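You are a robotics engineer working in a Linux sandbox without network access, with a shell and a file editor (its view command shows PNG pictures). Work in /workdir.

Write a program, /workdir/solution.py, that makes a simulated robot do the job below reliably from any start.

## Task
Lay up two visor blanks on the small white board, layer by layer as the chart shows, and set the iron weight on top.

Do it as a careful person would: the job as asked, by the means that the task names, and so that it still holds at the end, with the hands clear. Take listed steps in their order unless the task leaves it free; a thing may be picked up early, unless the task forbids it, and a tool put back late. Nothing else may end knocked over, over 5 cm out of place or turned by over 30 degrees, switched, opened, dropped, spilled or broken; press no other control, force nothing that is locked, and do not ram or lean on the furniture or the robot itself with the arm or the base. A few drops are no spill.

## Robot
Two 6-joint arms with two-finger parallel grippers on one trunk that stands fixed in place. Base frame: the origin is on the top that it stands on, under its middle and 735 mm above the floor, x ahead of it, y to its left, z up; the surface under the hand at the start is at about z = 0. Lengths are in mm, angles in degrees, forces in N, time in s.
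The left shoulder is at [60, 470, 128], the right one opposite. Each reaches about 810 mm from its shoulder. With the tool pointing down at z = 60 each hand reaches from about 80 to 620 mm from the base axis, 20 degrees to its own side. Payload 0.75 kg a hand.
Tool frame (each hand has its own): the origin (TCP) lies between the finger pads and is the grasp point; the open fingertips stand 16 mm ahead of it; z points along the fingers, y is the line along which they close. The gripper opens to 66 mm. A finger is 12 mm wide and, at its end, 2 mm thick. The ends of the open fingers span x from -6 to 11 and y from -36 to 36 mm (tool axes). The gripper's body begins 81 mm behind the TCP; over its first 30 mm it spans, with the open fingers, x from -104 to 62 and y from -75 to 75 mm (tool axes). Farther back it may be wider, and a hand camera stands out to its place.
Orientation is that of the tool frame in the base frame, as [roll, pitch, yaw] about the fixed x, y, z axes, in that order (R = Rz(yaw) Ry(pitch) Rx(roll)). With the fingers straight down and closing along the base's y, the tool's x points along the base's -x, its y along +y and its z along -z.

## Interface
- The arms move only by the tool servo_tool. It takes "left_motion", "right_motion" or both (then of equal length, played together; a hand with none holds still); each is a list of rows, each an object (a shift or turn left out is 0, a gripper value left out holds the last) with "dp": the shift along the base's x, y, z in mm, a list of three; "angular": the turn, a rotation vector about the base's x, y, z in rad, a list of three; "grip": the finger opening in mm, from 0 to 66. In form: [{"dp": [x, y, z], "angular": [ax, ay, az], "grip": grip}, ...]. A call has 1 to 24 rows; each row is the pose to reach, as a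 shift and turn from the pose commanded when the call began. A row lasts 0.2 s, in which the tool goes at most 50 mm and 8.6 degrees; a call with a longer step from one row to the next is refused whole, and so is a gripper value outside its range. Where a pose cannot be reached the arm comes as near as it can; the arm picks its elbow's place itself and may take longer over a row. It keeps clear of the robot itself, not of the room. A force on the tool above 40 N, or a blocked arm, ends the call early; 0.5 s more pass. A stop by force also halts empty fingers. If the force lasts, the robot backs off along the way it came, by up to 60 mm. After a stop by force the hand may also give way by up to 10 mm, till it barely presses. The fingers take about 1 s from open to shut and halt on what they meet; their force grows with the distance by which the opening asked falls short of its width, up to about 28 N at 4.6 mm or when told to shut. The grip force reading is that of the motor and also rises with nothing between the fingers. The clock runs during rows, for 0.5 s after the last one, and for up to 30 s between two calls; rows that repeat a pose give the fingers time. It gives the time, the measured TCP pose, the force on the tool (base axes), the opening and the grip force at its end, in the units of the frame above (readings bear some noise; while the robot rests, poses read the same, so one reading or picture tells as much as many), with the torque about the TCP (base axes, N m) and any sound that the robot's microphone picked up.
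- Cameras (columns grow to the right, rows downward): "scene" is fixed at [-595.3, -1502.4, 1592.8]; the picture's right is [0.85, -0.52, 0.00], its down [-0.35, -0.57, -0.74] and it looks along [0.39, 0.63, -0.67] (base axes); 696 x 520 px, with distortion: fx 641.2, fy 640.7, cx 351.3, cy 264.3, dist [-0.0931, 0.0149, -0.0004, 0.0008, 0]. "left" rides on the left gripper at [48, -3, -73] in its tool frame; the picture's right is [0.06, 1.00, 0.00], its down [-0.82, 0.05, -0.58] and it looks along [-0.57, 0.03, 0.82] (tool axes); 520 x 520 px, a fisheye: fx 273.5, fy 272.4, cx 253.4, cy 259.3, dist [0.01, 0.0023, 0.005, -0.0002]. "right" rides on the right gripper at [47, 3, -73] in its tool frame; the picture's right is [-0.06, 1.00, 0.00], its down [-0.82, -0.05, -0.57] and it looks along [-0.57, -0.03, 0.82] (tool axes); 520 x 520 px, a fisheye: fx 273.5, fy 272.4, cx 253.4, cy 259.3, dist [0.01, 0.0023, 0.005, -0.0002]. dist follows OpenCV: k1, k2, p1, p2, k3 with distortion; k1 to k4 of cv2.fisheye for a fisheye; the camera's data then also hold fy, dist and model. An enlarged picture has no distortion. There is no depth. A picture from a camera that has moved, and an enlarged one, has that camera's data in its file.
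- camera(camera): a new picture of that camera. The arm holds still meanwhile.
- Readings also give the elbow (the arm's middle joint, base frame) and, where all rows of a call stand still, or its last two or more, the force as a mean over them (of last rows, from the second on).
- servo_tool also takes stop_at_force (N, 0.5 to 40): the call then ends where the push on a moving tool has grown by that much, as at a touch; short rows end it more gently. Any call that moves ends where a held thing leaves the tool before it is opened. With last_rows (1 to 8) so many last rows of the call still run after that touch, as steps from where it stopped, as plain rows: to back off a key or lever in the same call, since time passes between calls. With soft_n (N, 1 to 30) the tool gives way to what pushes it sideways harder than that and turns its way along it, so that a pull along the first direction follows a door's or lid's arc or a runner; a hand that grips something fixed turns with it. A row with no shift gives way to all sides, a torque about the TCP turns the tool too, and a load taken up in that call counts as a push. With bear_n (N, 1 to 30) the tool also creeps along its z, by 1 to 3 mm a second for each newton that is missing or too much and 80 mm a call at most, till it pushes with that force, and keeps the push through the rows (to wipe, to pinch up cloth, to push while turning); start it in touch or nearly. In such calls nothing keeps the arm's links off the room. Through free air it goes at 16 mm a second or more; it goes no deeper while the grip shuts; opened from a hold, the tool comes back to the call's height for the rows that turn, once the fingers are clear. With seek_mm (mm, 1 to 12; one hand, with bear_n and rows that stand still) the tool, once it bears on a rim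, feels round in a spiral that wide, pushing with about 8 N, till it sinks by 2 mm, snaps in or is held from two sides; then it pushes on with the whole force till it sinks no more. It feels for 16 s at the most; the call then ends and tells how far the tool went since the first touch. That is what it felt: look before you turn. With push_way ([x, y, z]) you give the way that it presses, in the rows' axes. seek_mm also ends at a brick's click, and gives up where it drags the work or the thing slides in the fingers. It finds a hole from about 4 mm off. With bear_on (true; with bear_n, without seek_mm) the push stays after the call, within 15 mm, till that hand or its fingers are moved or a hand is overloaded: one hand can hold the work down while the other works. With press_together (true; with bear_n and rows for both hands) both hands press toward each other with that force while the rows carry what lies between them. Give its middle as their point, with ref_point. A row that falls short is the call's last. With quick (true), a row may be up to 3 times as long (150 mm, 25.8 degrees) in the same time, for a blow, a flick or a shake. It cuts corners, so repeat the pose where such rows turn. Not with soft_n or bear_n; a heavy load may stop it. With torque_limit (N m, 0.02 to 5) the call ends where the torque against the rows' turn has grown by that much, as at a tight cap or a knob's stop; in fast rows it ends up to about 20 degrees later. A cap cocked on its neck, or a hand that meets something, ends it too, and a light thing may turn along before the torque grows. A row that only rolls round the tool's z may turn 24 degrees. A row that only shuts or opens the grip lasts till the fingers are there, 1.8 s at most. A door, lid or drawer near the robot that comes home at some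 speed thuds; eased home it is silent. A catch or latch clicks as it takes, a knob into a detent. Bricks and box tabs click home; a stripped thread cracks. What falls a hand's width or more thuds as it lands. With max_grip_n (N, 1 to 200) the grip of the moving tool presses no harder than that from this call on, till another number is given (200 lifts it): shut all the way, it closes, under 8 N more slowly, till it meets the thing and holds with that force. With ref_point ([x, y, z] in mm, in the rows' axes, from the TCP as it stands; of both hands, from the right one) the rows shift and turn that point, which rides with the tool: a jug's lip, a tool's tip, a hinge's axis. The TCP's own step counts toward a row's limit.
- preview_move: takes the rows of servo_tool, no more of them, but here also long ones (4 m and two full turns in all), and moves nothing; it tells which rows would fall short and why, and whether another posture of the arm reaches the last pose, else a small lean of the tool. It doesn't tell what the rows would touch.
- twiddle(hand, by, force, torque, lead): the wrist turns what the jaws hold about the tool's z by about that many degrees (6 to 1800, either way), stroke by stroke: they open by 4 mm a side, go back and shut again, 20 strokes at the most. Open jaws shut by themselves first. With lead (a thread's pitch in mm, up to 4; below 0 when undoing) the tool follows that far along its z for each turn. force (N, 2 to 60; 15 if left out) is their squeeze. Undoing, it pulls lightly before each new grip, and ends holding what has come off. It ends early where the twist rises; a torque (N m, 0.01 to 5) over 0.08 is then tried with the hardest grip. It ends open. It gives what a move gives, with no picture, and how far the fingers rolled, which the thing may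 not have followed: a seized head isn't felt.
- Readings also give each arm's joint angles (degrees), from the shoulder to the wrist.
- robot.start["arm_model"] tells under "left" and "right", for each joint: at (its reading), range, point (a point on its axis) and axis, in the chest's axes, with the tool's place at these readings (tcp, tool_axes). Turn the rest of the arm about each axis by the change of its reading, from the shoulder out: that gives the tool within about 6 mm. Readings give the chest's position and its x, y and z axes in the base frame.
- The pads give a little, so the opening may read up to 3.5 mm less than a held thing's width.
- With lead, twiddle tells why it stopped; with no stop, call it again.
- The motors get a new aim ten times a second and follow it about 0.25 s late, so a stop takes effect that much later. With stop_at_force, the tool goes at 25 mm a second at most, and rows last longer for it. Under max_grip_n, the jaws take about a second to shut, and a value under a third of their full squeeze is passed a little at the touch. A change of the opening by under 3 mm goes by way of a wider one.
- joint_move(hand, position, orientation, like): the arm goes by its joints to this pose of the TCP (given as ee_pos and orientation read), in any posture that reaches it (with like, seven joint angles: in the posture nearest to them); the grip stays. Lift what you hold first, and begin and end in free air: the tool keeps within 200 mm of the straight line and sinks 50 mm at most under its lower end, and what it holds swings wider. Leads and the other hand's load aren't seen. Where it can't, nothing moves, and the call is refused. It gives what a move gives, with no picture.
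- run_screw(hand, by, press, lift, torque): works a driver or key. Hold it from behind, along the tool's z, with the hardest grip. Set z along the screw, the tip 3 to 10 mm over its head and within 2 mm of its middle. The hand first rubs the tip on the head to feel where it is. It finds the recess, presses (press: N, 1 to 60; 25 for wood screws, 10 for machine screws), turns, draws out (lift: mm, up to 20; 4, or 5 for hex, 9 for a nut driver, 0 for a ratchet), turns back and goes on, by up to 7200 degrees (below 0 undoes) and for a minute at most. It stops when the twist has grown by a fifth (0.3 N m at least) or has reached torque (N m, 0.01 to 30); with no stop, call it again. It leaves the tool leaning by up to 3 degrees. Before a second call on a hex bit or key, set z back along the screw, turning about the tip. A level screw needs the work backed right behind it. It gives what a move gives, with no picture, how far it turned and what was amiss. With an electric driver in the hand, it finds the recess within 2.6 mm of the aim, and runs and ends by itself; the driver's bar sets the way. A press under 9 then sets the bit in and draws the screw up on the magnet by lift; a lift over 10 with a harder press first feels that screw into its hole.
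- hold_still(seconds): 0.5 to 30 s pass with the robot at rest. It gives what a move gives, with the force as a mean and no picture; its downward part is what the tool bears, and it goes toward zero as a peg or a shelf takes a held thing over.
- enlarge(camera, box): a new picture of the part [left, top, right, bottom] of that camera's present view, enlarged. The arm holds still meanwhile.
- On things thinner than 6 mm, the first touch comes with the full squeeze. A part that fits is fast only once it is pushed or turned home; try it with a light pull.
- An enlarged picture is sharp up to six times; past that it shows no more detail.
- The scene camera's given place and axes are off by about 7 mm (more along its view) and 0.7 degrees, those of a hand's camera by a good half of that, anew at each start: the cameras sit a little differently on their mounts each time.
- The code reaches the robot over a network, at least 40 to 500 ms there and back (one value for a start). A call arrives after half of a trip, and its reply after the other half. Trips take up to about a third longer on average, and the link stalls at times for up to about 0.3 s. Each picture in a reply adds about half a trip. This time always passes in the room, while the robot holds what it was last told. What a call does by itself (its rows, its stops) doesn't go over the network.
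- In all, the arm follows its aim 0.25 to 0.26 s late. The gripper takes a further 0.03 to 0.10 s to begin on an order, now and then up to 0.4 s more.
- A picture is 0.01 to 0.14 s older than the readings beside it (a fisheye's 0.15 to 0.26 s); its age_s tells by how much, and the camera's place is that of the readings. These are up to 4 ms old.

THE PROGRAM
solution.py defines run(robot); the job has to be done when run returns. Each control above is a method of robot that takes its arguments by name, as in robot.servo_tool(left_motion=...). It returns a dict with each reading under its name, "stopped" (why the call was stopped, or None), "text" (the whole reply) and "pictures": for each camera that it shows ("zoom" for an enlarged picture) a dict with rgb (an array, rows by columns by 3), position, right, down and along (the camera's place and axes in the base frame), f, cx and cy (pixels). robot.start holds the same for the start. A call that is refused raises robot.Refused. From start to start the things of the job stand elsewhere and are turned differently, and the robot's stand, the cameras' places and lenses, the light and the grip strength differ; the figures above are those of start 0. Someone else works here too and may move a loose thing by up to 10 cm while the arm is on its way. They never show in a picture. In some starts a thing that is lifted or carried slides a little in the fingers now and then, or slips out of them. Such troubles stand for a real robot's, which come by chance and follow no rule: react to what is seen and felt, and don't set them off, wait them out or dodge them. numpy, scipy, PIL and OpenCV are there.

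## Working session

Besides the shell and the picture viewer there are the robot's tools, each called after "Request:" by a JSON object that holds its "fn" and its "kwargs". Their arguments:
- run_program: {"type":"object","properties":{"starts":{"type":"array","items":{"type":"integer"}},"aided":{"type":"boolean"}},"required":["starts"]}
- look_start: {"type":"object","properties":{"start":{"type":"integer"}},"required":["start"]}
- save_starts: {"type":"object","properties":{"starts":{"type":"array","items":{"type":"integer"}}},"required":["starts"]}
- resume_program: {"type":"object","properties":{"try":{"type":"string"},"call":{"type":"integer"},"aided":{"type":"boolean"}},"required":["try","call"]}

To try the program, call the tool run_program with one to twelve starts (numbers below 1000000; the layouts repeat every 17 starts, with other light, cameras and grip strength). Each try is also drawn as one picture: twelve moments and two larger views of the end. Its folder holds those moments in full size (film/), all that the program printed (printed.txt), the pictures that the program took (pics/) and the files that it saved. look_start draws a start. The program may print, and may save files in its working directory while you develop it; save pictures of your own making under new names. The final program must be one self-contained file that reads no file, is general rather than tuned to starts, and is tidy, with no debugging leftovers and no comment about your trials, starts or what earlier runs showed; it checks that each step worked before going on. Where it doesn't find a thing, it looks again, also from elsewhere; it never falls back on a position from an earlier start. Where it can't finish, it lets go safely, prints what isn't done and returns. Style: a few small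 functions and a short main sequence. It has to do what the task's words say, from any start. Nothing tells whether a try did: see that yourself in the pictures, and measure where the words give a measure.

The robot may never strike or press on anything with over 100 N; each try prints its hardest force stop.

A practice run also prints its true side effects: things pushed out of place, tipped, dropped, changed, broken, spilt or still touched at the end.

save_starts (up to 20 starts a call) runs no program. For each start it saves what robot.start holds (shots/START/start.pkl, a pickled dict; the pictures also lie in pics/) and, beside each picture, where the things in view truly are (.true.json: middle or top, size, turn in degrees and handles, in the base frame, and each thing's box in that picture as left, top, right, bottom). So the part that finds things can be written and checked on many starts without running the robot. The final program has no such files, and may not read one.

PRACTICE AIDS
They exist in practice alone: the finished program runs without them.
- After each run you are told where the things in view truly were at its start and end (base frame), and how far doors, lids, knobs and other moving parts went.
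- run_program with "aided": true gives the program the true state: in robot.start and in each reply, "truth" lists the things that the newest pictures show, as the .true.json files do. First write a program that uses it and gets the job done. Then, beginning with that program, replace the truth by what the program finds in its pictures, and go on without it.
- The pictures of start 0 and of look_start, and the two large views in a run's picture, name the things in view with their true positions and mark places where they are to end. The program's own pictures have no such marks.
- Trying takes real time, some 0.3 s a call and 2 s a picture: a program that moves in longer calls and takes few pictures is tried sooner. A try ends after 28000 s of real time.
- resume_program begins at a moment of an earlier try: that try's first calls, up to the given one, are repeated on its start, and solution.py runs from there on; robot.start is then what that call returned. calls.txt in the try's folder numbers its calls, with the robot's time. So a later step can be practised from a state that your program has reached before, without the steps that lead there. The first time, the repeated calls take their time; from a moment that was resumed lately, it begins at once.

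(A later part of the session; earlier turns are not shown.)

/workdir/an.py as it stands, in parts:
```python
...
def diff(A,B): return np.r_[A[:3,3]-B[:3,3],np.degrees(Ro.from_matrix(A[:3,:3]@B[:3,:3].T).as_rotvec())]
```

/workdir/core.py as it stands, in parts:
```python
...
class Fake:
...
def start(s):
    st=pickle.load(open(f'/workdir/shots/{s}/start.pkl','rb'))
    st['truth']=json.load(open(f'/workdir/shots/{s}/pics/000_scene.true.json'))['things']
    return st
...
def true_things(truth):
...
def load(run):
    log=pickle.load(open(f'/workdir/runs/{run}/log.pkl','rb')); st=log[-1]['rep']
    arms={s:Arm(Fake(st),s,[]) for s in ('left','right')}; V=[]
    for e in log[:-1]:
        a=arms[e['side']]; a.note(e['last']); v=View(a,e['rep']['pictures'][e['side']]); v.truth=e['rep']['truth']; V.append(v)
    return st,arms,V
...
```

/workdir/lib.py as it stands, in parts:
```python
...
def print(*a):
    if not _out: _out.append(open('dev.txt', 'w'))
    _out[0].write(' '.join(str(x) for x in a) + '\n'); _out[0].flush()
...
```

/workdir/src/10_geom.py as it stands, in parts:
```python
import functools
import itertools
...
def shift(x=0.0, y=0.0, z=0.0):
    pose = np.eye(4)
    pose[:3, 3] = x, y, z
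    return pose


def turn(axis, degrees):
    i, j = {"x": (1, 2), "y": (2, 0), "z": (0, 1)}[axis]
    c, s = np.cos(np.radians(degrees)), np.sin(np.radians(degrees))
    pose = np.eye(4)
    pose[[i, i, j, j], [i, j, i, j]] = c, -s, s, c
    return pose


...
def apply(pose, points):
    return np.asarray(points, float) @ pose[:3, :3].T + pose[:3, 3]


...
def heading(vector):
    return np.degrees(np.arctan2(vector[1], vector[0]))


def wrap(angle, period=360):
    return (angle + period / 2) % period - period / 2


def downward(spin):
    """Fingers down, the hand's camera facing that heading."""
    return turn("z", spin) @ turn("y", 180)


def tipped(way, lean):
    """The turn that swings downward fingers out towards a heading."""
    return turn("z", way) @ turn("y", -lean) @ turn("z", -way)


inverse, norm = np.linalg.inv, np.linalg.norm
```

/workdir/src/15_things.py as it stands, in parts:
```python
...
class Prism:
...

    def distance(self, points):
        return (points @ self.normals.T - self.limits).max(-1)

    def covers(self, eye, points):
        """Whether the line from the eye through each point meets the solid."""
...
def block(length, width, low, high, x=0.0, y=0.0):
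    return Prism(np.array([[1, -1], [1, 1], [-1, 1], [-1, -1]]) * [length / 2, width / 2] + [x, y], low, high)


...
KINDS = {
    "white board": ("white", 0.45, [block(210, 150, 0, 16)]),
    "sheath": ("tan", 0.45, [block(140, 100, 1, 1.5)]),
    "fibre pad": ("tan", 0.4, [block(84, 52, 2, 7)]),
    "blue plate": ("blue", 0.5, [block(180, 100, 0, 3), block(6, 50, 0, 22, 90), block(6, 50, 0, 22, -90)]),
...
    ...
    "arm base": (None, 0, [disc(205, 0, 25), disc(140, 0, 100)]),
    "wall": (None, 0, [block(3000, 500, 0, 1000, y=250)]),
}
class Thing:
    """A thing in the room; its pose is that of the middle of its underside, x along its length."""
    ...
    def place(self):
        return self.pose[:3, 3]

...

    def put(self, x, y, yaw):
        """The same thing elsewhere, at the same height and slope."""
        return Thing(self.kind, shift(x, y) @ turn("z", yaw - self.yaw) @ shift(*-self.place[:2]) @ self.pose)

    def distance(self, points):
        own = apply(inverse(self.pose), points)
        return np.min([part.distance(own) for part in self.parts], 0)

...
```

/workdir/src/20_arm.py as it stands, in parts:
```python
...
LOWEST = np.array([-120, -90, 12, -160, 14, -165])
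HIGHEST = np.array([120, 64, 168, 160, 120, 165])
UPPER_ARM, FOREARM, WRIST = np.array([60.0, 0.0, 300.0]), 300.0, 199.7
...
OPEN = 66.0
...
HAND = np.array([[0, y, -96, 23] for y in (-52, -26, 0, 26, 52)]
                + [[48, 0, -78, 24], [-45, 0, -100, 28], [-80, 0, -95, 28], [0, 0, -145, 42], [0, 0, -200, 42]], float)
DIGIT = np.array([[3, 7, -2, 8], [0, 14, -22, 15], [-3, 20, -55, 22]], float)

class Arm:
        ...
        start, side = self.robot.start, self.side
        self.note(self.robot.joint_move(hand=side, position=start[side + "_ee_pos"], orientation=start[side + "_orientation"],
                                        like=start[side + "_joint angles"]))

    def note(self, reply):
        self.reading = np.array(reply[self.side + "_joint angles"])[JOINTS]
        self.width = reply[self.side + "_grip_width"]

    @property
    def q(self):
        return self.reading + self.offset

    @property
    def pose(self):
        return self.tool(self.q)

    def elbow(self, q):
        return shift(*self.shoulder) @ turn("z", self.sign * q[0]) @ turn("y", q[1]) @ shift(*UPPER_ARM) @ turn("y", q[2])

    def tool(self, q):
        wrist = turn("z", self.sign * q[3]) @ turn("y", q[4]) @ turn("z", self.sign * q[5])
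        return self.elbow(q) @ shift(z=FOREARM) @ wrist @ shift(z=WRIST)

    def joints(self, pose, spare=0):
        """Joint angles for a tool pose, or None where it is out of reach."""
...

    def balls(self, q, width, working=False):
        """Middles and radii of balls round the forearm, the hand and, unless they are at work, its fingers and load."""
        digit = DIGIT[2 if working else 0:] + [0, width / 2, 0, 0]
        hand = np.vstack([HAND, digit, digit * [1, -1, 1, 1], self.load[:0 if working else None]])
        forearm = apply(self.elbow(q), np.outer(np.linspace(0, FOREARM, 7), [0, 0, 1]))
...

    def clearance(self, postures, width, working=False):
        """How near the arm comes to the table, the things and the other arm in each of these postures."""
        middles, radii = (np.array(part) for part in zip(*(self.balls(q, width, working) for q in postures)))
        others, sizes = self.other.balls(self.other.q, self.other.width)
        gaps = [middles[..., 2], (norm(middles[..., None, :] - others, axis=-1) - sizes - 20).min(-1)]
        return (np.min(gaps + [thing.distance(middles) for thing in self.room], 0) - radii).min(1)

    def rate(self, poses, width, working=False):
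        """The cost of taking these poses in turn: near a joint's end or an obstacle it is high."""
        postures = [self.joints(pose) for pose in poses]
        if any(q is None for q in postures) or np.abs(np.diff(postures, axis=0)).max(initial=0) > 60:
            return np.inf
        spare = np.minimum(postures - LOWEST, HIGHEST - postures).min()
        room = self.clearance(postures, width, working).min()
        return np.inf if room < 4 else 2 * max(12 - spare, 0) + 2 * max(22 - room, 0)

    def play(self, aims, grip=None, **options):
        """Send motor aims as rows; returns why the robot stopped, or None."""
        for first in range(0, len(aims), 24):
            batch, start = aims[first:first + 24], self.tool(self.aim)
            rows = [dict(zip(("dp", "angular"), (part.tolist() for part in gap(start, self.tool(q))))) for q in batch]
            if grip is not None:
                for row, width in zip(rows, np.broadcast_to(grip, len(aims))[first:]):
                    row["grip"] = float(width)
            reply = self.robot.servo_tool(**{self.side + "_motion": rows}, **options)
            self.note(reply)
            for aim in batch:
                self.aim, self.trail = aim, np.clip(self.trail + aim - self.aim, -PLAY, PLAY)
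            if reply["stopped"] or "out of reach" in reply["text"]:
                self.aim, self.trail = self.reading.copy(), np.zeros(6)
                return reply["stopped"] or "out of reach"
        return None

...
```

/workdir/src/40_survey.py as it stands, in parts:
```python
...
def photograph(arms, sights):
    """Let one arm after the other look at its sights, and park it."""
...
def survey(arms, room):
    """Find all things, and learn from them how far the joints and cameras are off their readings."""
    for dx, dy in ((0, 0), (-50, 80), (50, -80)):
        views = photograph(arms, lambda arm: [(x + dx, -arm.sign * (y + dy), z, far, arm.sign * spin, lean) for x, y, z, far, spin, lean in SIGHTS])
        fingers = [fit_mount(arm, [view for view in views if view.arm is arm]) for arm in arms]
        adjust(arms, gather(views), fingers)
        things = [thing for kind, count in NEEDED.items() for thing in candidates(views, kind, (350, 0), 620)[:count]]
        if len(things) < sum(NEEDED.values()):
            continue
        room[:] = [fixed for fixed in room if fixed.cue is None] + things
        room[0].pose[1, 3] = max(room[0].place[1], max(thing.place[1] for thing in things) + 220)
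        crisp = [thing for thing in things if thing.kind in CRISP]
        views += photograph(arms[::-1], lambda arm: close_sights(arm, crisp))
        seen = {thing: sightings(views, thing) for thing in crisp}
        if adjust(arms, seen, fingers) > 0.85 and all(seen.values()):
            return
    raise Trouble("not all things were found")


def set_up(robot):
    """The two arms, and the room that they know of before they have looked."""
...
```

```bash
cd /workdir && python3 - <<'E'
s=open('/workdir/src/15_things.py').read()
s=s.replace('''    def distance(self, points):
        return (points @ self.normals.T - self.limits).max(-1)
''','''    def distance(self, points):
        """How far points are from the solid at least, taking it to reach down to the table."""
        return (points @ self.normals[:-1].T - self.limits[:-1]).max(-1)
''')
s=s.replace('''    "wall": (None''','''    "unseen": (None, 0, [block(2000, 2000, 0, 130), block(500, 2000, 0, 270, x=750)]),
    "wall": (None''')
s=s.replace('[block(84, 52, 2, 7)]','[block(84, 52, 2, 7), block(60, 30, 2, 14)]')
s=s.replace('''    def put(self''','''    @property
    def frame(self):
        """Its pose without any slope."""
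        return shift(*self.place) @ turn("z", self.yaw)

    def put(self''')
open('/workdir/src/15_things.py','w').write(s)
s=open('/workdir/src/20_arm.py').read()
s=s.replace("DIGIT = np.array([[3, 7, -2, 8], [0, 14, -22, 15], [-3, 20, -55, 22]], float)","DIGIT = np.array([[3, 2, 16, 0], [12, 9, -3, 0], [-8, 9, -3, 0], [16, 16, -22, 0], [-14, 16, -22, 0], [-3, 20, -55, 22]], float)")
a=s.index('    def balls('); b=s.index('    def play(')
s=s[:a]+'''    def balls(self, q, width, working=False):
        """Middles and radii of balls round the forearm, the hand and its load; fingers at work may come close."""
        digit = DIGIT + [0, width / 2, 0, -10 * working]
        hand = np.vstack([HAND, digit, digit * [1, -1, 1, 1], self.load[:0 if working else None]])
        forearm = apply(self.elbow(q), np.outer(np.linspace(0, FOREARM, 7), [0, 0, 1]))
        return np.vstack([apply(self.tool(q), hand[:, :3]), forearm]), np.r_[hand[:, 3], 80, np.full(6, 42)]

    def clearance(self, postures, width, working=False):
        """How near each ball comes to the table, the things and the other arm in these postures."""
        middles, radii = (np.array(part) for part in zip(*(self.balls(q, width, working) for q in postures)))
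        others, sizes = self.other.balls(self.other.q, self.other.width)
        gaps = [middles[..., 2], (norm(middles[..., None, :] - others, axis=-1) - sizes - 20).min(-1)]
        gaps += [thing.distance(middles) - 12 * (thing.kind == "chart") for thing in self.room]
        return (np.min(gaps, 0) - radii).min(0)

    def rate(self, poses, width, working=False):
        """The cost of taking these poses in turn: near a joint's end or an obstacle it is high."""
        postures = [self.joints(pose) for pose in poses]
        if any(q is None for q in postures) or np.abs(np.diff(postures, axis=0)).max(initial=0) > 50:
            return np.inf
        spare = np.minimum(postures - LOWEST, HIGHEST - postures).min(0)
        room = self.clearance(postures, width, working)
        return np.inf if room.min() < 4 else np.sum((15 - spare).clip(0)) + np.sum((20 - room).clip(0) ** 2) / 16

'''+s[b:]
open('/workdir/src/20_arm.py','w').write(s)
s=open('/workdir/src/40_survey.py').read()
s=s.replace('''        views = photograph(arms, lambda arm: [(x + dx''','''        room[:] = [fixed for fixed in room if fixed.cue is None] + [Thing("unseen", shift())]
        views = photograph(arms, lambda arm: [(x + dx''')
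s=s.replace('''        fingers = [fit_mount''','''        room.pop()
        fingers = [fit_mount''')
s=s.replace("room[:] = [fixed for fixed in room if fixed.cue is None] + things","room += things")
open('/workdir/src/40_survey.py','w').write(s)
E
cat > src/50_plan.py <<'E'


# ---------------------------------------------------------------- planning

class Grip:
    """A way to hold a thing: the fingertips' place on it, the way they lean, and the hand's spin, in its frame."""

    def __init__(self, cost, tip, way, spin, leans, width):
        self.cost, self.tip, self.way, self.spin, self.leans, self.width = cost, tip, way, spin, leans, width

    def pose(self, frame, lean, ahead=0.0, up=0.0, opened=0.0):
        """The tool pose; with the fingers opened, it is the lower one that is at the place."""
        attitude = tipped(self.way, lean) @ downward(self.spin)
        lower = shift(-3, np.sign(attitude[2, 1]) * opened / 2, -16)
        return frame @ shift(*self.tip) @ shift(*turn("z", self.way)[:2, 0] * ahead, up) @ attitude @ lower


def grips(kind):
    """All ways to hold this kind of thing, the handiest first."""
    if kind == "sheath":                        # by its raised edge, which is on the +y side of its frame
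        found = [Grip(abs(x) / 4 + abs(skew) / 3 + abs(wrap(skew - heading([42, -x]))) / 6, (x, 41, 3), skew - 90, skew - 90 + flip, (45, 52, 38), 30)
                 for x in range(-60, 61, 20) for skew in range(-75, 76, 15) for flip in (90, -90)
                 if abs(skew) <= 45 or skew * x <= -3600]
    else:
        x, z, way, width = {"fibre pad": (0, 2, 0, OPEN), "blue plate": (90, 6, 90, 30), "red plate": (58, 11, 90, 36), "iron weight": (0, 24, 0, 56)}[kind]
        found = [Grip(abs(lean) / 2, (x, 0, z + abs(lean) / 10), way, way + flip, (lean,), width)
                 for lean in (0, 10, -10, 20, -20, 30, -30, 40, -40) for flip in (0, 180)]
    return sorted(found, key=lambda grip: grip.cost)


def pick_path(kind, grip, frame, lean):
    if kind == "sheath":
        return [grip.pose(frame, lean, *step) for step in ((-26, 60, 30), (-26, 0, 30), (0, 0, 30), (1, 10), (16, 57), (26, 120))]
    return [grip.pose(frame, lean, up=up) for up in (80, 0, 80)]


def place_path(kind, grip, frame, lean):
    if kind == "sheath":                        # it comes down like a lid, about its free edge
        free = np.max((KINDS[kind][2][0].corners - grip.tip[:2]) @ turn("z", grip.way)[:2, 0])
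        hang = np.radians(98 - lean)
        arc = [(free * (1 - np.cos(angle)), free * np.sin(angle) + extra)
               for angle, extra in ((hang, 35), (hang, 0), (0.6 * hang, 0), (16 / free, 0))]
        return [grip.pose(frame, lean, *step) for step in arc + [(arc[-1][0], 14, 16), (-26, 4, 16), (-36, 70, 16)]]
    return [grip.pose(frame, lean, up=up) for up in (60, 0, 80)]


def pick_frames(thing):
    if thing.kind == "sheath":
        return [shift(z=-thing.place[2]) @ thing.frame @ turn("z", 0 if thing.pose[2, 1] > 0 else 180)]
    return alike(thing.kind, thing.frame)


def alike(kind, frame):
    """The frames in which a thing lies just the same."""
    return [frame @ turn("z", angle) for angle in range(0, 360, 30 if kind == "iron weight" else 180)]


def best_end(arm, path, kind, grip, frames):
    """The cheapest frame and lean for one end of a move, with their cost."""
    choices = [(arm.rate(path(kind, grip, frame, lean), grip.width, True) + abs(lean - grip.leans[0]) / 2, frame, lean)
               for frame in frames for lean in grip.leans]
    return min(choices, key=lambda choice: choice[0])


def plan(arms, things, goal):
    """The cheapest way to bring one of these things to the goal: thing, arm, grip, and frame and lean to pick it."""
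    lowest, best = np.inf, None
    for grip, thing, arm in itertools.product(grips(things[0].kind), things, arms):
        if grip.cost < lowest:
            with set_aside(thing, arm.room):
                cost, frame, lean = best_end(arm, pick_path, thing.kind, grip, pick_frames(thing))
                if cost + grip.cost < lowest:
                    cost += grip.cost + best_end(arm, place_path, thing.kind, grip, alike(thing.kind, goal))[0]
                    if cost < lowest:
                        lowest, best = cost, (thing, arm, grip, frame, lean)
    plan.cost = lowest
    return best


@contextlib.contextmanager
def set_aside(thing, room):
    """For a while the thing does not count as an obstacle."""
    room.remove(thing)
    try:
        yield
    finally:
        room.append(thing)


# the chart, from the bottom up: kind, place along the board, turn on it, and the height that the layer adds
BLANK = [("sheath", 0, 0, 2), ("fibre pad", -32, 90, 0), ("fibre pad", 32, 90, 13), ("sheath", 0, 0, 2)]
LAYERS = BLANK + [("blue plate", 0, 0, 2)] + BLANK + [("red plate", 0, 0, 6), ("iron weight", 0, 0, 0)]


def goal_of(board, index):
    _, along, angle, _ = LAYERS[index]
    return board.frame @ shift(along, 0, board.parts[0].high + sum(layer[3] for layer in LAYERS[:index])) @ turn("z", angle)
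E
sed -i 's/^import functools$/import contextlib\nimport functools/' src/10_geom.py
cat > t9.py <<'E'
exec(open('/workdir/core.py').read())
import sys,time
for s in (map(int,sys.argv[1:]) if len(sys.argv)>1 else range(17)):
    st=start(s); arms,room=set_up(Fake(st)); T=true_things(st['truth']); room+=T
    room[0].pose[1,3]=max(room[0].place[1],max(t.place[1] for t in T)+220)
    for a in arms: a.reading=PARKED.copy()
    board=[t for t in T if t.kind=='white board'][0]; free=list(T); out=[]; t0=time.time()
    for i,(k,*_) in enumerate(LAYERS):
        g=goal_of(board,i); c=[t for t in free if t.kind==k]; p=plan(arms,c,g)
        if p is None: out.append(k[0]+':NONE'); t=c[0]
        else:
            t,a,gr,fr,ln=p
            out.append('%s:%s%d'%(k[0],a.side[0].upper(),plan.cost)+('(%d,%d x%d k%d)'%(t.place[0]>320,t.place[1]>min(u['centre'][1] for u in st['truth'] if 'sheath' in u['name'])+80,gr.tip[0],gr.way+90) if k=='sheath' else '/%d'%ln))
        free.remove(t); t.pose=g
    print(s,board.place[:2].round(),round(board.yaw),' '.join(out),'%.0fs'%(time.time()-t0),flush=True)
E
python3 t9.py
```

```text
0 [214. -32.] -119 s:L43(0,0 x-40 k45) f:R15/0 f:L16/0 s:L38(0,1 x60 k-15) b:R2/0 s:L44(1,0 x-60 k60) f:R16/10 f:R17/10 s:L42(1,1 x0 k-30) r:R0/0 i:R0/0 12s
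1 [241.  46.] -90 s:L18(0,0 x0 k15) f:L15/0 f:R16/0 s:L13(0,1 x0 k15) b:R2/0 s:L24(1,1 x0 k15) f:L17/10 f:R16/0 s:L36(1,0 x-40 k45) r:R0/0 i:R5/10 4s
2 [275.  40.] -90 s:L23(0,1 x0 k-15) f:L16/10 f:R16/0 s:L19(0,0 x0 k-15) b:R2/0 s:L25(1,1 x0 k30) f:L17/10 f:R16/0 s:L48(1,0 x-60 k75) r:R0/0 i:R5/10 5s
3 [193. -16.] -161 s:L29(0,1 x20 k-30) f:L15/0 f:R16/0 s:L30(0,0 x20 k-30) b:R2/0 s:L35(1,1 x20 k-30) f:R15/0 f:R17/10 s:NONE r:R0/0 i:R0/0 7s
4 [246. 180.] 178 s:L11(0,0 x0 k0) f:L15/0 f:L16/0 s:L6(0,1 x0 k0) b:L2/0 s:L17(1,1 x0 k0) f:L16/-10 f:R24/30 s:L44(1,0 x-60 k60) r:R20/-40 i:R21/40 3s
5 [227.  31.] -164 s:L26(0,1 x0 k-30) f:R15/0 f:R16/0 s:L21(0,0 x-20 k30) b:R3/0 s:L27(1,1 x-20 k30) f:L15/0 f:L19/10 s:NONE r:R0/0 i:R0/0 6s
6 [183.  57.] -92 s:L14(0,0 x0 k0) f:L15/0 f:R16/0 s:L10(0,1 x0 k0) b:R2/0 s:L27(1,1 x-20 k30) f:L17/10 f:R17/10 s:NONE r:R0/0 i:R0/0 3s
7 [248.  35.] 107 s:L11(0,0 x0 k0) f:R15/0 f:L16/0 s:L6(0,1 x0 k0) b:R2/0 s:L24(1,1 x0 k0) f:R16/0 f:L18/10 s:NONE r:R0/0 i:R0/0 2s
8 [245.  98.] -92 s:L14(0,0 x0 k0) f:L15/0 f:L16/0 s:L10(0,1 x0 k0) b:L2/0 s:L20(1,1 x0 k0) f:L23/30 f:R17/10 s:L36(1,0 x-60 k45) r:R0/0 i:R10/20 3s
9 [211. -22.] 57 s:L43(0,1 x60 k0) f:L15/0 f:R16/0 s:L39(0,0 x60 k0) b:R2/0 s:L44(1,0 x-60 k60) f:R15/0 f:L18/10 s:L43(1,1 x0 k-30) r:R0/0 i:R0/0 13s
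10 [289.  52.] -84 s:L20(0,0 x0 k15) f:L15/0 f:R16/0 s:L16(0,1 x0 k15) b:R2/0 s:L30(1,1 x-20 k30) f:L17/10 f:R16/0 s:NONE r:R0/0 i:R5/10 4s
11 [230.  36.] -101 s:L25(0,0 x0 k30) f:L15/0 f:R16/0 s:L20(0,1 x0 k30) b:R2/0 s:L25(1,1 x0 k30) f:L17/10 f:R16/0 s:L28(1,0 x-20 k45) r:R0/0 i:R0/0 7s
12 [251.  58.] -88 s:L18(0,0 x0 k15) f:L15/0 f:R16/0 s:L12(0,1 x0 k15) b:R2/0 s:L23(1,1 x0 k15) f:L17/10 f:R16/0 s:L46(1,0 x-60 k60) r:R0/0 i:R5/10 4s
13 [188. -51.] 62 s:L42(0,0 x-40 k45) f:R15/0 f:L17/-10 s:L39(0,1 x-40 k45) b:R2/0 s:L41(1,0 x-60 k45) f:R16/10 f:R17/10 s:L50(1,1 x20 k-30) r:R0/0 i:R0/0 12s
14 [242.  53.] -81 s:L14(0,0 x0 k0) f:L15/0 f:R16/0 s:L11(0,1 x0 k0) b:R2/0 s:L23(1,1 x0 k0) f:L17/10 f:R16/0 s:L78(1,0 x0 k45) r:R0/0 i:R5/10 3s
15 [198.  12.] 28 s:L30(0,0 x0 k0) f:R15/0 f:R16/0 s:L24(0,1 x0 k0) b:R2/0 s:L34(1,1 x0 k0) f:L15/0 f:L19/10 s:L68(1,0 x-60 k75) r:R0/0 i:R0/0 7s
16 [283.  34.] -84 s:L21(0,0 x0 k15) f:L15/0 f:R16/0 s:L16(0,1 x0 k15) b:R2/0 s:L27(1,1 x-20 k30) f:L17/10 f:R16/0 s:NONE r:R0/0 i:R5/10 4s
```

```bash
cd /workdir && ls && wc -l src/*.py dev.py exp.py core.py && cat src/00*.py src/10_geom.py src/15_things.py src/20_arm.py
```

```text
a1.py
a2.py
a3.py
a4.py
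a5.py
an.py
build.py
core.py
dev.py
exp.py
lib.py
mont.py
pics
runs
shots
solution.py
src
start0
t1.py
t2.py
t3.py
t4.py
t5.py
t6.py
t7.py
t8.py
t9.py
truecal.pkl
view
   67 src/10_geom.py
   97 src/15_things.py
  186 src/20_arm.py
  159 src/30_see.py
  116 src/40_survey.py
   97 src/50_plan.py
   64 dev.py
   30 exp.py
   63 core.py
  879 total
import contextlib
import functools
import itertools

import cv2
import numpy as np
from scipy.ndimage import map_coordinates
from scipy.optimize import least_squares
from scipy.spatial.transform import Rotation


class Trouble(Exception):
    """A step did not work out."""


# ---------------------------------------------------------------- poses (4 x 4, mm, degrees)

def shift(x=0.0, y=0.0, z=0.0):
    pose = np.eye(4)
    pose[:3, 3] = x, y, z
    return pose


def turn(axis, degrees):
    i, j = {"x": (1, 2), "y": (2, 0), "z": (0, 1)}[axis]
    c, s = np.cos(np.radians(degrees)), np.sin(np.radians(degrees))
    pose = np.eye(4)
    pose[[i, i, j, j], [i, j, i, j]] = c, -s, s, c
    return pose


def twist(values):
    """The pose for a shift and a rotation vector, six numbers in all."""
    pose = shift(*values[:3])
    pose[:3, :3] = cv2.Rodrigues(np.radians(values[3:6]))[0]
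    return pose


def apply(pose, points):
    return np.asarray(points, float) @ pose[:3, :3].T + pose[:3, 3]


def gap(start, end):
    """Shift (mm) and rotation vector (rad) from one pose to another, in base axes."""
    return end[:3, 3] - start[:3, 3], Rotation.from_matrix(end[:3, :3] @ start[:3, :3].T).as_rotvec()


def heading(vector):
    return np.degrees(np.arctan2(vector[1], vector[0]))


def wrap(angle, period=360):
    return (angle + period / 2) % period - period / 2


def downward(spin):
    """Fingers down, the hand's camera facing that heading."""
    return turn("z", spin) @ turn("y", 180)


def tipped(way, lean):
    """The turn that swings downward fingers out towards a heading."""
    return turn("z", way) @ turn("y", -lean) @ turn("z", -way)


inverse, norm = np.linalg.inv, np.linalg.norm



# ---------------------------------------------------------------- the things

class Prism:
    """An upright convex solid: its corners anticlockwise, and the heights it spans."""

    def __init__(self, corners, low, high):
        self.corners, self.low, self.high = np.array(corners, float), low, high
        self.sides = np.roll(self.corners, -1, 0) - self.corners
        outward = np.c_[self.sides[:, 1], -self.sides[:, 0]] / norm(self.sides, axis=1)[:, None]
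        self.normals = np.vstack([np.c_[outward, np.zeros(len(outward))], [0, 0, 1], [0, 0, -1]])
        self.limits = np.r_[np.sum(outward * self.corners, 1), high, -low]

    def distance(self, points):
        """How far points are from the solid at least, taking it to reach down to the table."""
        return (points @ self.normals[:-1].T - self.limits[:-1]).max(-1)

    def covers(self, eye, points):
        """Whether the line from the eye through each point meets the solid."""
        slope = (points - eye) @ self.normals.T + 1e-12
        reach = (self.limits - self.normals @ eye) / slope
        return np.where(slope < 0, reach, 0).max(1) < np.where(slope > 0, reach, np.inf).min(1)

    def rim(self, places):
        """Points on the top rim, counted in sides from the first corner, and their outward directions."""
        side = places.astype(int)
        flat = self.corners[side] + self.sides[side] * (places - side)[:, None]
        return np.c_[flat, np.full(len(flat), self.high)], self.normals[side]


def block(length, width, low, high, x=0.0, y=0.0):
    return Prism(np.array([[1, -1], [1, 1], [-1, 1], [-1, -1]]) * [length / 2, width / 2] + [x, y], low, high)


def disc(diameter, low, high):
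    angles = np.radians(np.arange(0, 360, 15))
    return Prism(np.c_[np.cos(angles), np.sin(angles)] * diameter / 2, low, high)


# the colour cue that shows each kind of thing, the cue's usual step at its edge, and its shape
KINDS = {
    "white board": ("white", 0.45, [block(210, 150, 0, 16)]),
    "sheath": ("tan", 0.45, [block(140, 100, 1, 1.5)]),
    "fibre pad": ("tan", 0.4, [block(84, 52, 2, 7), block(60, 30, 2, 14)]),
    "blue plate": ("blue", 0.5, [block(180, 100, 0, 3), block(6, 50, 0, 22, 90), block(6, 50, 0, 22, -90)]),
    "red plate": ("red", 0.5, [block(140, 100, 0, 8), block(12, 80, 8, 25, 58), block(12, 80, 8, 25, -58)]),
    "iron weight": ("iron", 0.3, [disc(62, 0, 20), disc(26, 20, 46)]),
    "chart": ("white", 0.45, [block(420, 40, -1, 0, y=20), block(420, 297, -5, 0, y=148.5)]),
    "post": (None, 0, [disc(100, 0, 600)]),
    "arm base": (None, 0, [disc(205, 0, 25), disc(140, 0, 100)]),
    "unseen": (None, 0, [block(2000, 2000, 0, 130), block(500, 2000, 0, 270, x=750)]),
    "wall": (None, 0, [block(3000, 500, 0, 1000, y=250)]),
}


class Thing:
    """A thing in the room; its pose is that of the middle of its underside, x along its length."""

    def __init__(self, kind, pose):
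        self.kind, self.pose = kind, pose
        self.cue, self.step, self.parts = KINDS[kind]

    @property
    def place(self):
        return self.pose[:3, 3]

    @property
    def yaw(self):
        return heading(self.pose[:, 0])

    @property
    def frame(self):
        """Its pose without any slope."""
        return shift(*self.place) @ turn("z", self.yaw)

    def put(self, x, y, yaw):
        """The same thing elsewhere, at the same height and slope."""
        return Thing(self.kind, shift(x, y) @ turn("z", yaw - self.yaw) @ shift(*-self.place[:2]) @ self.pose)

    def distance(self, points):
        own = apply(inverse(self.pose), points)
        return np.min([part.distance(own) for part in self.parts], 0)

    def outline(self, eye):
        """Points on its outline as seen from the eye, and their outward directions, in its own axes."""
        eye, found = apply(inverse(self.pose), eye), []
        for part in self.parts:
            counts = np.ceil(norm(part.sides, axis=1) / 9)
            points, ways = part.rim(np.concatenate([side + np.arange(0.5, n) / n for side, n in enumerate(counts)]))
            facing = np.sum((eye - points) * ways, 1) > 0
            points[facing, 2] = part.low
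            keep = ~np.any([other.covers(eye, points + ways) for other in self.parts], 0)
            if self.kind == "white board":      # a side face may look like the top or like the table
                keep &= ~facing
            found.append(np.c_[points, ways][keep])
        return np.hsplit(np.vstack(found), 2)


# ---------------------------------------------------------------- the arms

JOINTS = [0, 1, 3, 4, 5, 6]                     # the six real ones among the seven readings
LOWEST = np.array([-120, -90, 12, -160, 14, -165])
HIGHEST = np.array([120, 64, 168, 160, 120, 165])
UPPER_ARM, FOREARM, WRIST = np.array([60.0, 0.0, 300.0]), 300.0, 199.7
PARKED = np.array([0.0, -30.0, 100.0, 0.0, 100.0, 0.0])
PLAY = np.array([0.25, 1.0, 0.45, 0.3, 0.25, 0.25])   # how far friction lets each joint trail its aim
OPEN = 66.0
# balls (x, y, z, radius in tool axes) that enclose the hand, and one shut finger
HAND = np.array([[0, y, -96, 23] for y in (-52, -26, 0, 26, 52)]
                + [[48, 0, -78, 24], [-45, 0, -100, 28], [-80, 0, -95, 28], [0, 0, -145, 42], [0, 0, -200, 42]], float)
DIGIT = np.array([[3, 2, 16, 0], [12, 9, -3, 0], [-8, 9, -3, 0], [16, 16, -22, 0], [-14, 16, -22, 0], [-3, 20, -55, 22]], float)


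class Arm:
    """One arm. Its poses and joint angles are the true ones: readings plus calibrated offsets."""

    def __init__(self, robot, side, room):
        self.robot, self.side, self.room, self.sign = robot, side, room, 1 if side == "right" else -1
        self.shoulder = np.add(robot.start["arm_model"][side]["point"][1], robot.start["chest position"])
        self.offset, self.other = np.zeros(6), None
        self.note(robot.start)
        self.mount = inverse(self.pose) @ camera_pose(robot.start["pictures"][side])
        self.aim = self.reading.copy()          # what the motors were last told
        self.trail = np.zeros(6)                # how far the joints are thought to trail that aim
        self.load = np.zeros((0, 4))            # balls that stand for a held thing, in tool axes

    def wake(self):
        """Make the place where the arm stands its aim."""
        start, side = self.robot.start, self.side
        self.note(self.robot.joint_move(hand=side, position=start[side + "_ee_pos"], orientation=start[side + "_orientation"],
                                        like=start[side + "_joint angles"]))

    def note(self, reply):
        self.reading = np.array(reply[self.side + "_joint angles"])[JOINTS]
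        self.width = reply[self.side + "_grip_width"]

    @property
    def q(self):
        return self.reading + self.offset

    @property
    def pose(self):
        return self.tool(self.q)

    def elbow(self, q):
        return shift(*self.shoulder) @ turn("z", self.sign * q[0]) @ turn("y", q[1]) @ shift(*UPPER_ARM) @ turn("y", q[2])

    def tool(self, q):
        wrist = turn("z", self.sign * q[3]) @ turn("y", q[4]) @ turn("z", self.sign * q[5])
        return self.elbow(q) @ shift(z=FOREARM) @ wrist @ shift(z=WRIST)

    def joints(self, pose, spare=0):
        """Joint angles for a tool pose, or None where it is out of reach."""
        to_wrist = apply(pose, [0, 0, -WRIST]) - self.shoulder
        far, upper = norm(to_wrist), norm(UPPER_ARM)
        if not 120 < far < upper + FOREARM - 10 + 2 * spare:
            return None
        kink = np.arctan2(UPPER_ARM[0], UPPER_ARM[2])
        bend = np.arccos((far ** 2 - upper ** 2 - FOREARM ** 2) / (2 * upper * FOREARM)) + kink
        dip = np.arccos(to_wrist[2] / far) - np.arccos((far ** 2 + upper ** 2 - FOREARM ** 2) / (2 * upper * far)) - kink
        q = [self.sign * heading(to_wrist), np.degrees(dip), np.degrees(bend)]
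        rest = self.elbow(q)[:3, :3].T @ pose[:3, :3]
        q = np.r_[q, self.sign * heading(rest[:, 2]), np.degrees(np.arccos(np.clip(rest[2, 2], -1, 1))),
                  self.sign * heading([-rest[2, 0], rest[2, 1]])]
        return q if np.all((LOWEST - spare < q) & (q < HIGHEST + spare)) else None

    def balls(self, q, width, working=False):
        """Middles and radii of balls round the forearm, the hand and its load; fingers at work may come close."""
        digit = DIGIT + [0, width / 2, 0, -10 * working]
        hand = np.vstack([HAND, digit, digit * [1, -1, 1, 1], self.load[:0 if working else None]])
        forearm = apply(self.elbow(q), np.outer(np.linspace(0, FOREARM, 7), [0, 0, 1]))
        return np.vstack([apply(self.tool(q), hand[:, :3]), forearm]), np.r_[hand[:, 3], 80, np.full(6, 42)]

    def clearance(self, postures, width, working=False):
        """How near each ball comes to the table, the things and the other arm in these postures."""
        middles, radii = (np.array(part) for part in zip(*(self.balls(q, width, working) for q in postures)))
        others, sizes = self.other.balls(self.other.q, self.other.width)
        gaps = [middles[..., 2], (norm(middles[..., None, :] - others, axis=-1) - sizes - 20).min(-1)]
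        gaps += [thing.distance(middles) - 12 * (thing.kind == "chart") for thing in self.room]
        return (np.min(gaps, 0) - radii).min(0)

    def rate(self, poses, width, working=False):
        """The cost of taking these poses in turn: near a joint's end or an obstacle it is high."""
        postures = [self.joints(pose) for pose in poses]
        if any(q is None for q in postures) or np.abs(np.diff(postures, axis=0)).max(initial=0) > 50:
            return np.inf
        spare = np.minimum(postures - LOWEST, HIGHEST - postures).min(0)
        room = self.clearance(postures, width, working)
        return np.inf if room.min() < 4 else np.sum((15 - spare).clip(0)) + np.sum((20 - room).clip(0) ** 2) / 16

    def play(self, aims, grip=None, **options):
        """Send motor aims as rows; returns why the robot stopped, or None."""
        for first in range(0, len(aims), 24):
            batch, start = aims[first:first + 24], self.tool(self.aim)
            rows = [dict(zip(("dp", "angular"), (part.tolist() for part in gap(start, self.tool(q))))) for q in batch]
            if grip is not None:
                for row, width in zip(rows, np.broadcast_to(grip, len(aims))[first:]):
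                    row["grip"] = float(width)
            reply = self.robot.servo_tool(**{self.side + "_motion": rows}, **options)
            self.note(reply)
            for aim in batch:
                self.aim, self.trail = aim, np.clip(self.trail + aim - self.aim, -PLAY, PLAY)
            if reply["stopped"] or "out of reach" in reply["text"]:
                self.aim, self.trail = self.reading.copy(), np.zeros(6)
                return reply["stopped"] or "out of reach"
        return None

    def follow(self, postures, grip=None, **options):
        """Pass through these postures, with the aim leading each joint by its friction."""
        aims, aim, trail = [], self.aim, self.trail
        for step in np.diff([self.q, *postures], axis=0):
            lead = np.clip(trail + PLAY * step / 0.2, -PLAY, PLAY)
            aim, trail = aim + step + lead - trail, lead
            aims.append(aim)
        return self.play(aims, grip, **options)

    def glide(self, poses, pace=10.0, grip=None, **options):
        """Move the tool along straight lines through these poses, pace mm a row."""
        postures = []
        for start, end in zip([self.pose, *poses], poses):
            move, spin = gap(start, end)
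            count = int(max(norm(move), 5.5 * np.degrees(norm(spin))) / pace) + 1
            for part in np.linspace(0, 1, count + 1)[1:]:
                pose = twist([0, 0, 0, *np.degrees(spin) * part]) @ start
                pose[:3, 3] = start[:3, 3] + part * move
                postures.append(self.joints(pose, 3))
        if any(q is None for q in postures):
            raise Trouble("the %s arm cannot reach there" % self.side)
        return self.follow(postures, None if grip is None else np.linspace(self.width, grip, len(postures) + 1)[1:].clip(0, OPEN), **options)

    def settle(self, pose, within=1.2):
        """Correct what is left of the way to a pose."""
        for _ in range(5):
            move, spin = gap(self.pose, pose)
            if norm(move) < within and np.degrees(norm(spin)) < within:
                break
            self.glide([pose])

    def steps(self, start, end, pace):
        """Postures from one to another by the joints, easing in and out, about pace mm apart."""
        poses = [self.tool(q) for q in np.linspace(start, end, 7)]
        moves = [gap(a, b) for a, b in zip(poses, poses[1:])]
        length = 6 * max(max(norm(move), 5.5 * np.degrees(norm(spin))) for move, spin in moves)
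        part = np.linspace(0, 1, int(1.25 * max(length, 3 * np.abs(end - start).max()) / pace) + 3)[1:]
        return start + np.outer(0.5 * part + 0.5 * (3 - 2 * part) * part ** 2, end - start)

    def travel(self, goal, pace=40.0, grip=None):
        """Go through free air to a posture, by a detour where the direct way is not clear."""
        width, dice = max(self.width, grip or 0), np.random.default_rng(0)
        needed = min(30, self.clearance([self.q, goal], width).min() - 2)
        for spread in np.linspace(0, 1, 400):
            share = 0.5 + min(4 * spread, 1) * dice.uniform(-0.5, 0.5, 6)
            via = np.clip(self.q + share * (goal - self.q) + spread * dice.normal([0, -20, -10, 0, 20, 0], [20, 25, 25, 0, 10, 0]), LOWEST, HIGHEST)
            if self.clearance(np.vstack([np.linspace(self.q, via, 12), np.linspace(via, goal, 12)]), width).min() > needed:
                break
        else:
            raise Trouble("the %s arm finds no clear way" % self.side)
        stops = [self.aim] + ([via - self.offset] if spread else []) + [goal - self.offset]
        aims = np.vstack([self.steps(a, b, pace) for a, b in zip(stops, stops[1:])])
        stopped = self.play(aims, grip)
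        if stopped:
            raise Trouble("the %s arm was stopped: %s" % (self.side, stopped))

    def park(self):
        if np.abs(self.q - PARKED).max() > 8:
            self.travel(PARKED)

    def look(self):
        return View(self, self.robot.camera(camera=self.side)["pictures"][self.side])

    def look_at(self, target, distance, spin=0, lean=0, way=0):
        """Take a picture of a point, from as near to the wished side and turn as the arm can get."""
        out, choices = heading(target - self.shoulder), []
        for more, swing, farther in itertools.product((0, -12, 12, 25, 40), (0, 45, -45, 90, -90), (0, 60, -50)):
            pose = shift(*target) @ tipped(out, more) @ tipped(out + way, lean) @ downward(out + spin + swing)
            pose = pose @ shift(0.1 * distance, 0, -distance - farther) @ shift(*-self.mount[:3, 3])
            choices.append((self.rate([pose], OPEN) + abs(more) + abs(swing) / 2 + abs(farther) / 2, pose))
        cost, pose = min(choices, key=lambda choice: choice[0])
        if cost == np.inf:
            return None
        self.travel(self.joints(pose), grip=OPEN)
        return self.look()cat: 'src/00*.py': No such file or directory
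```

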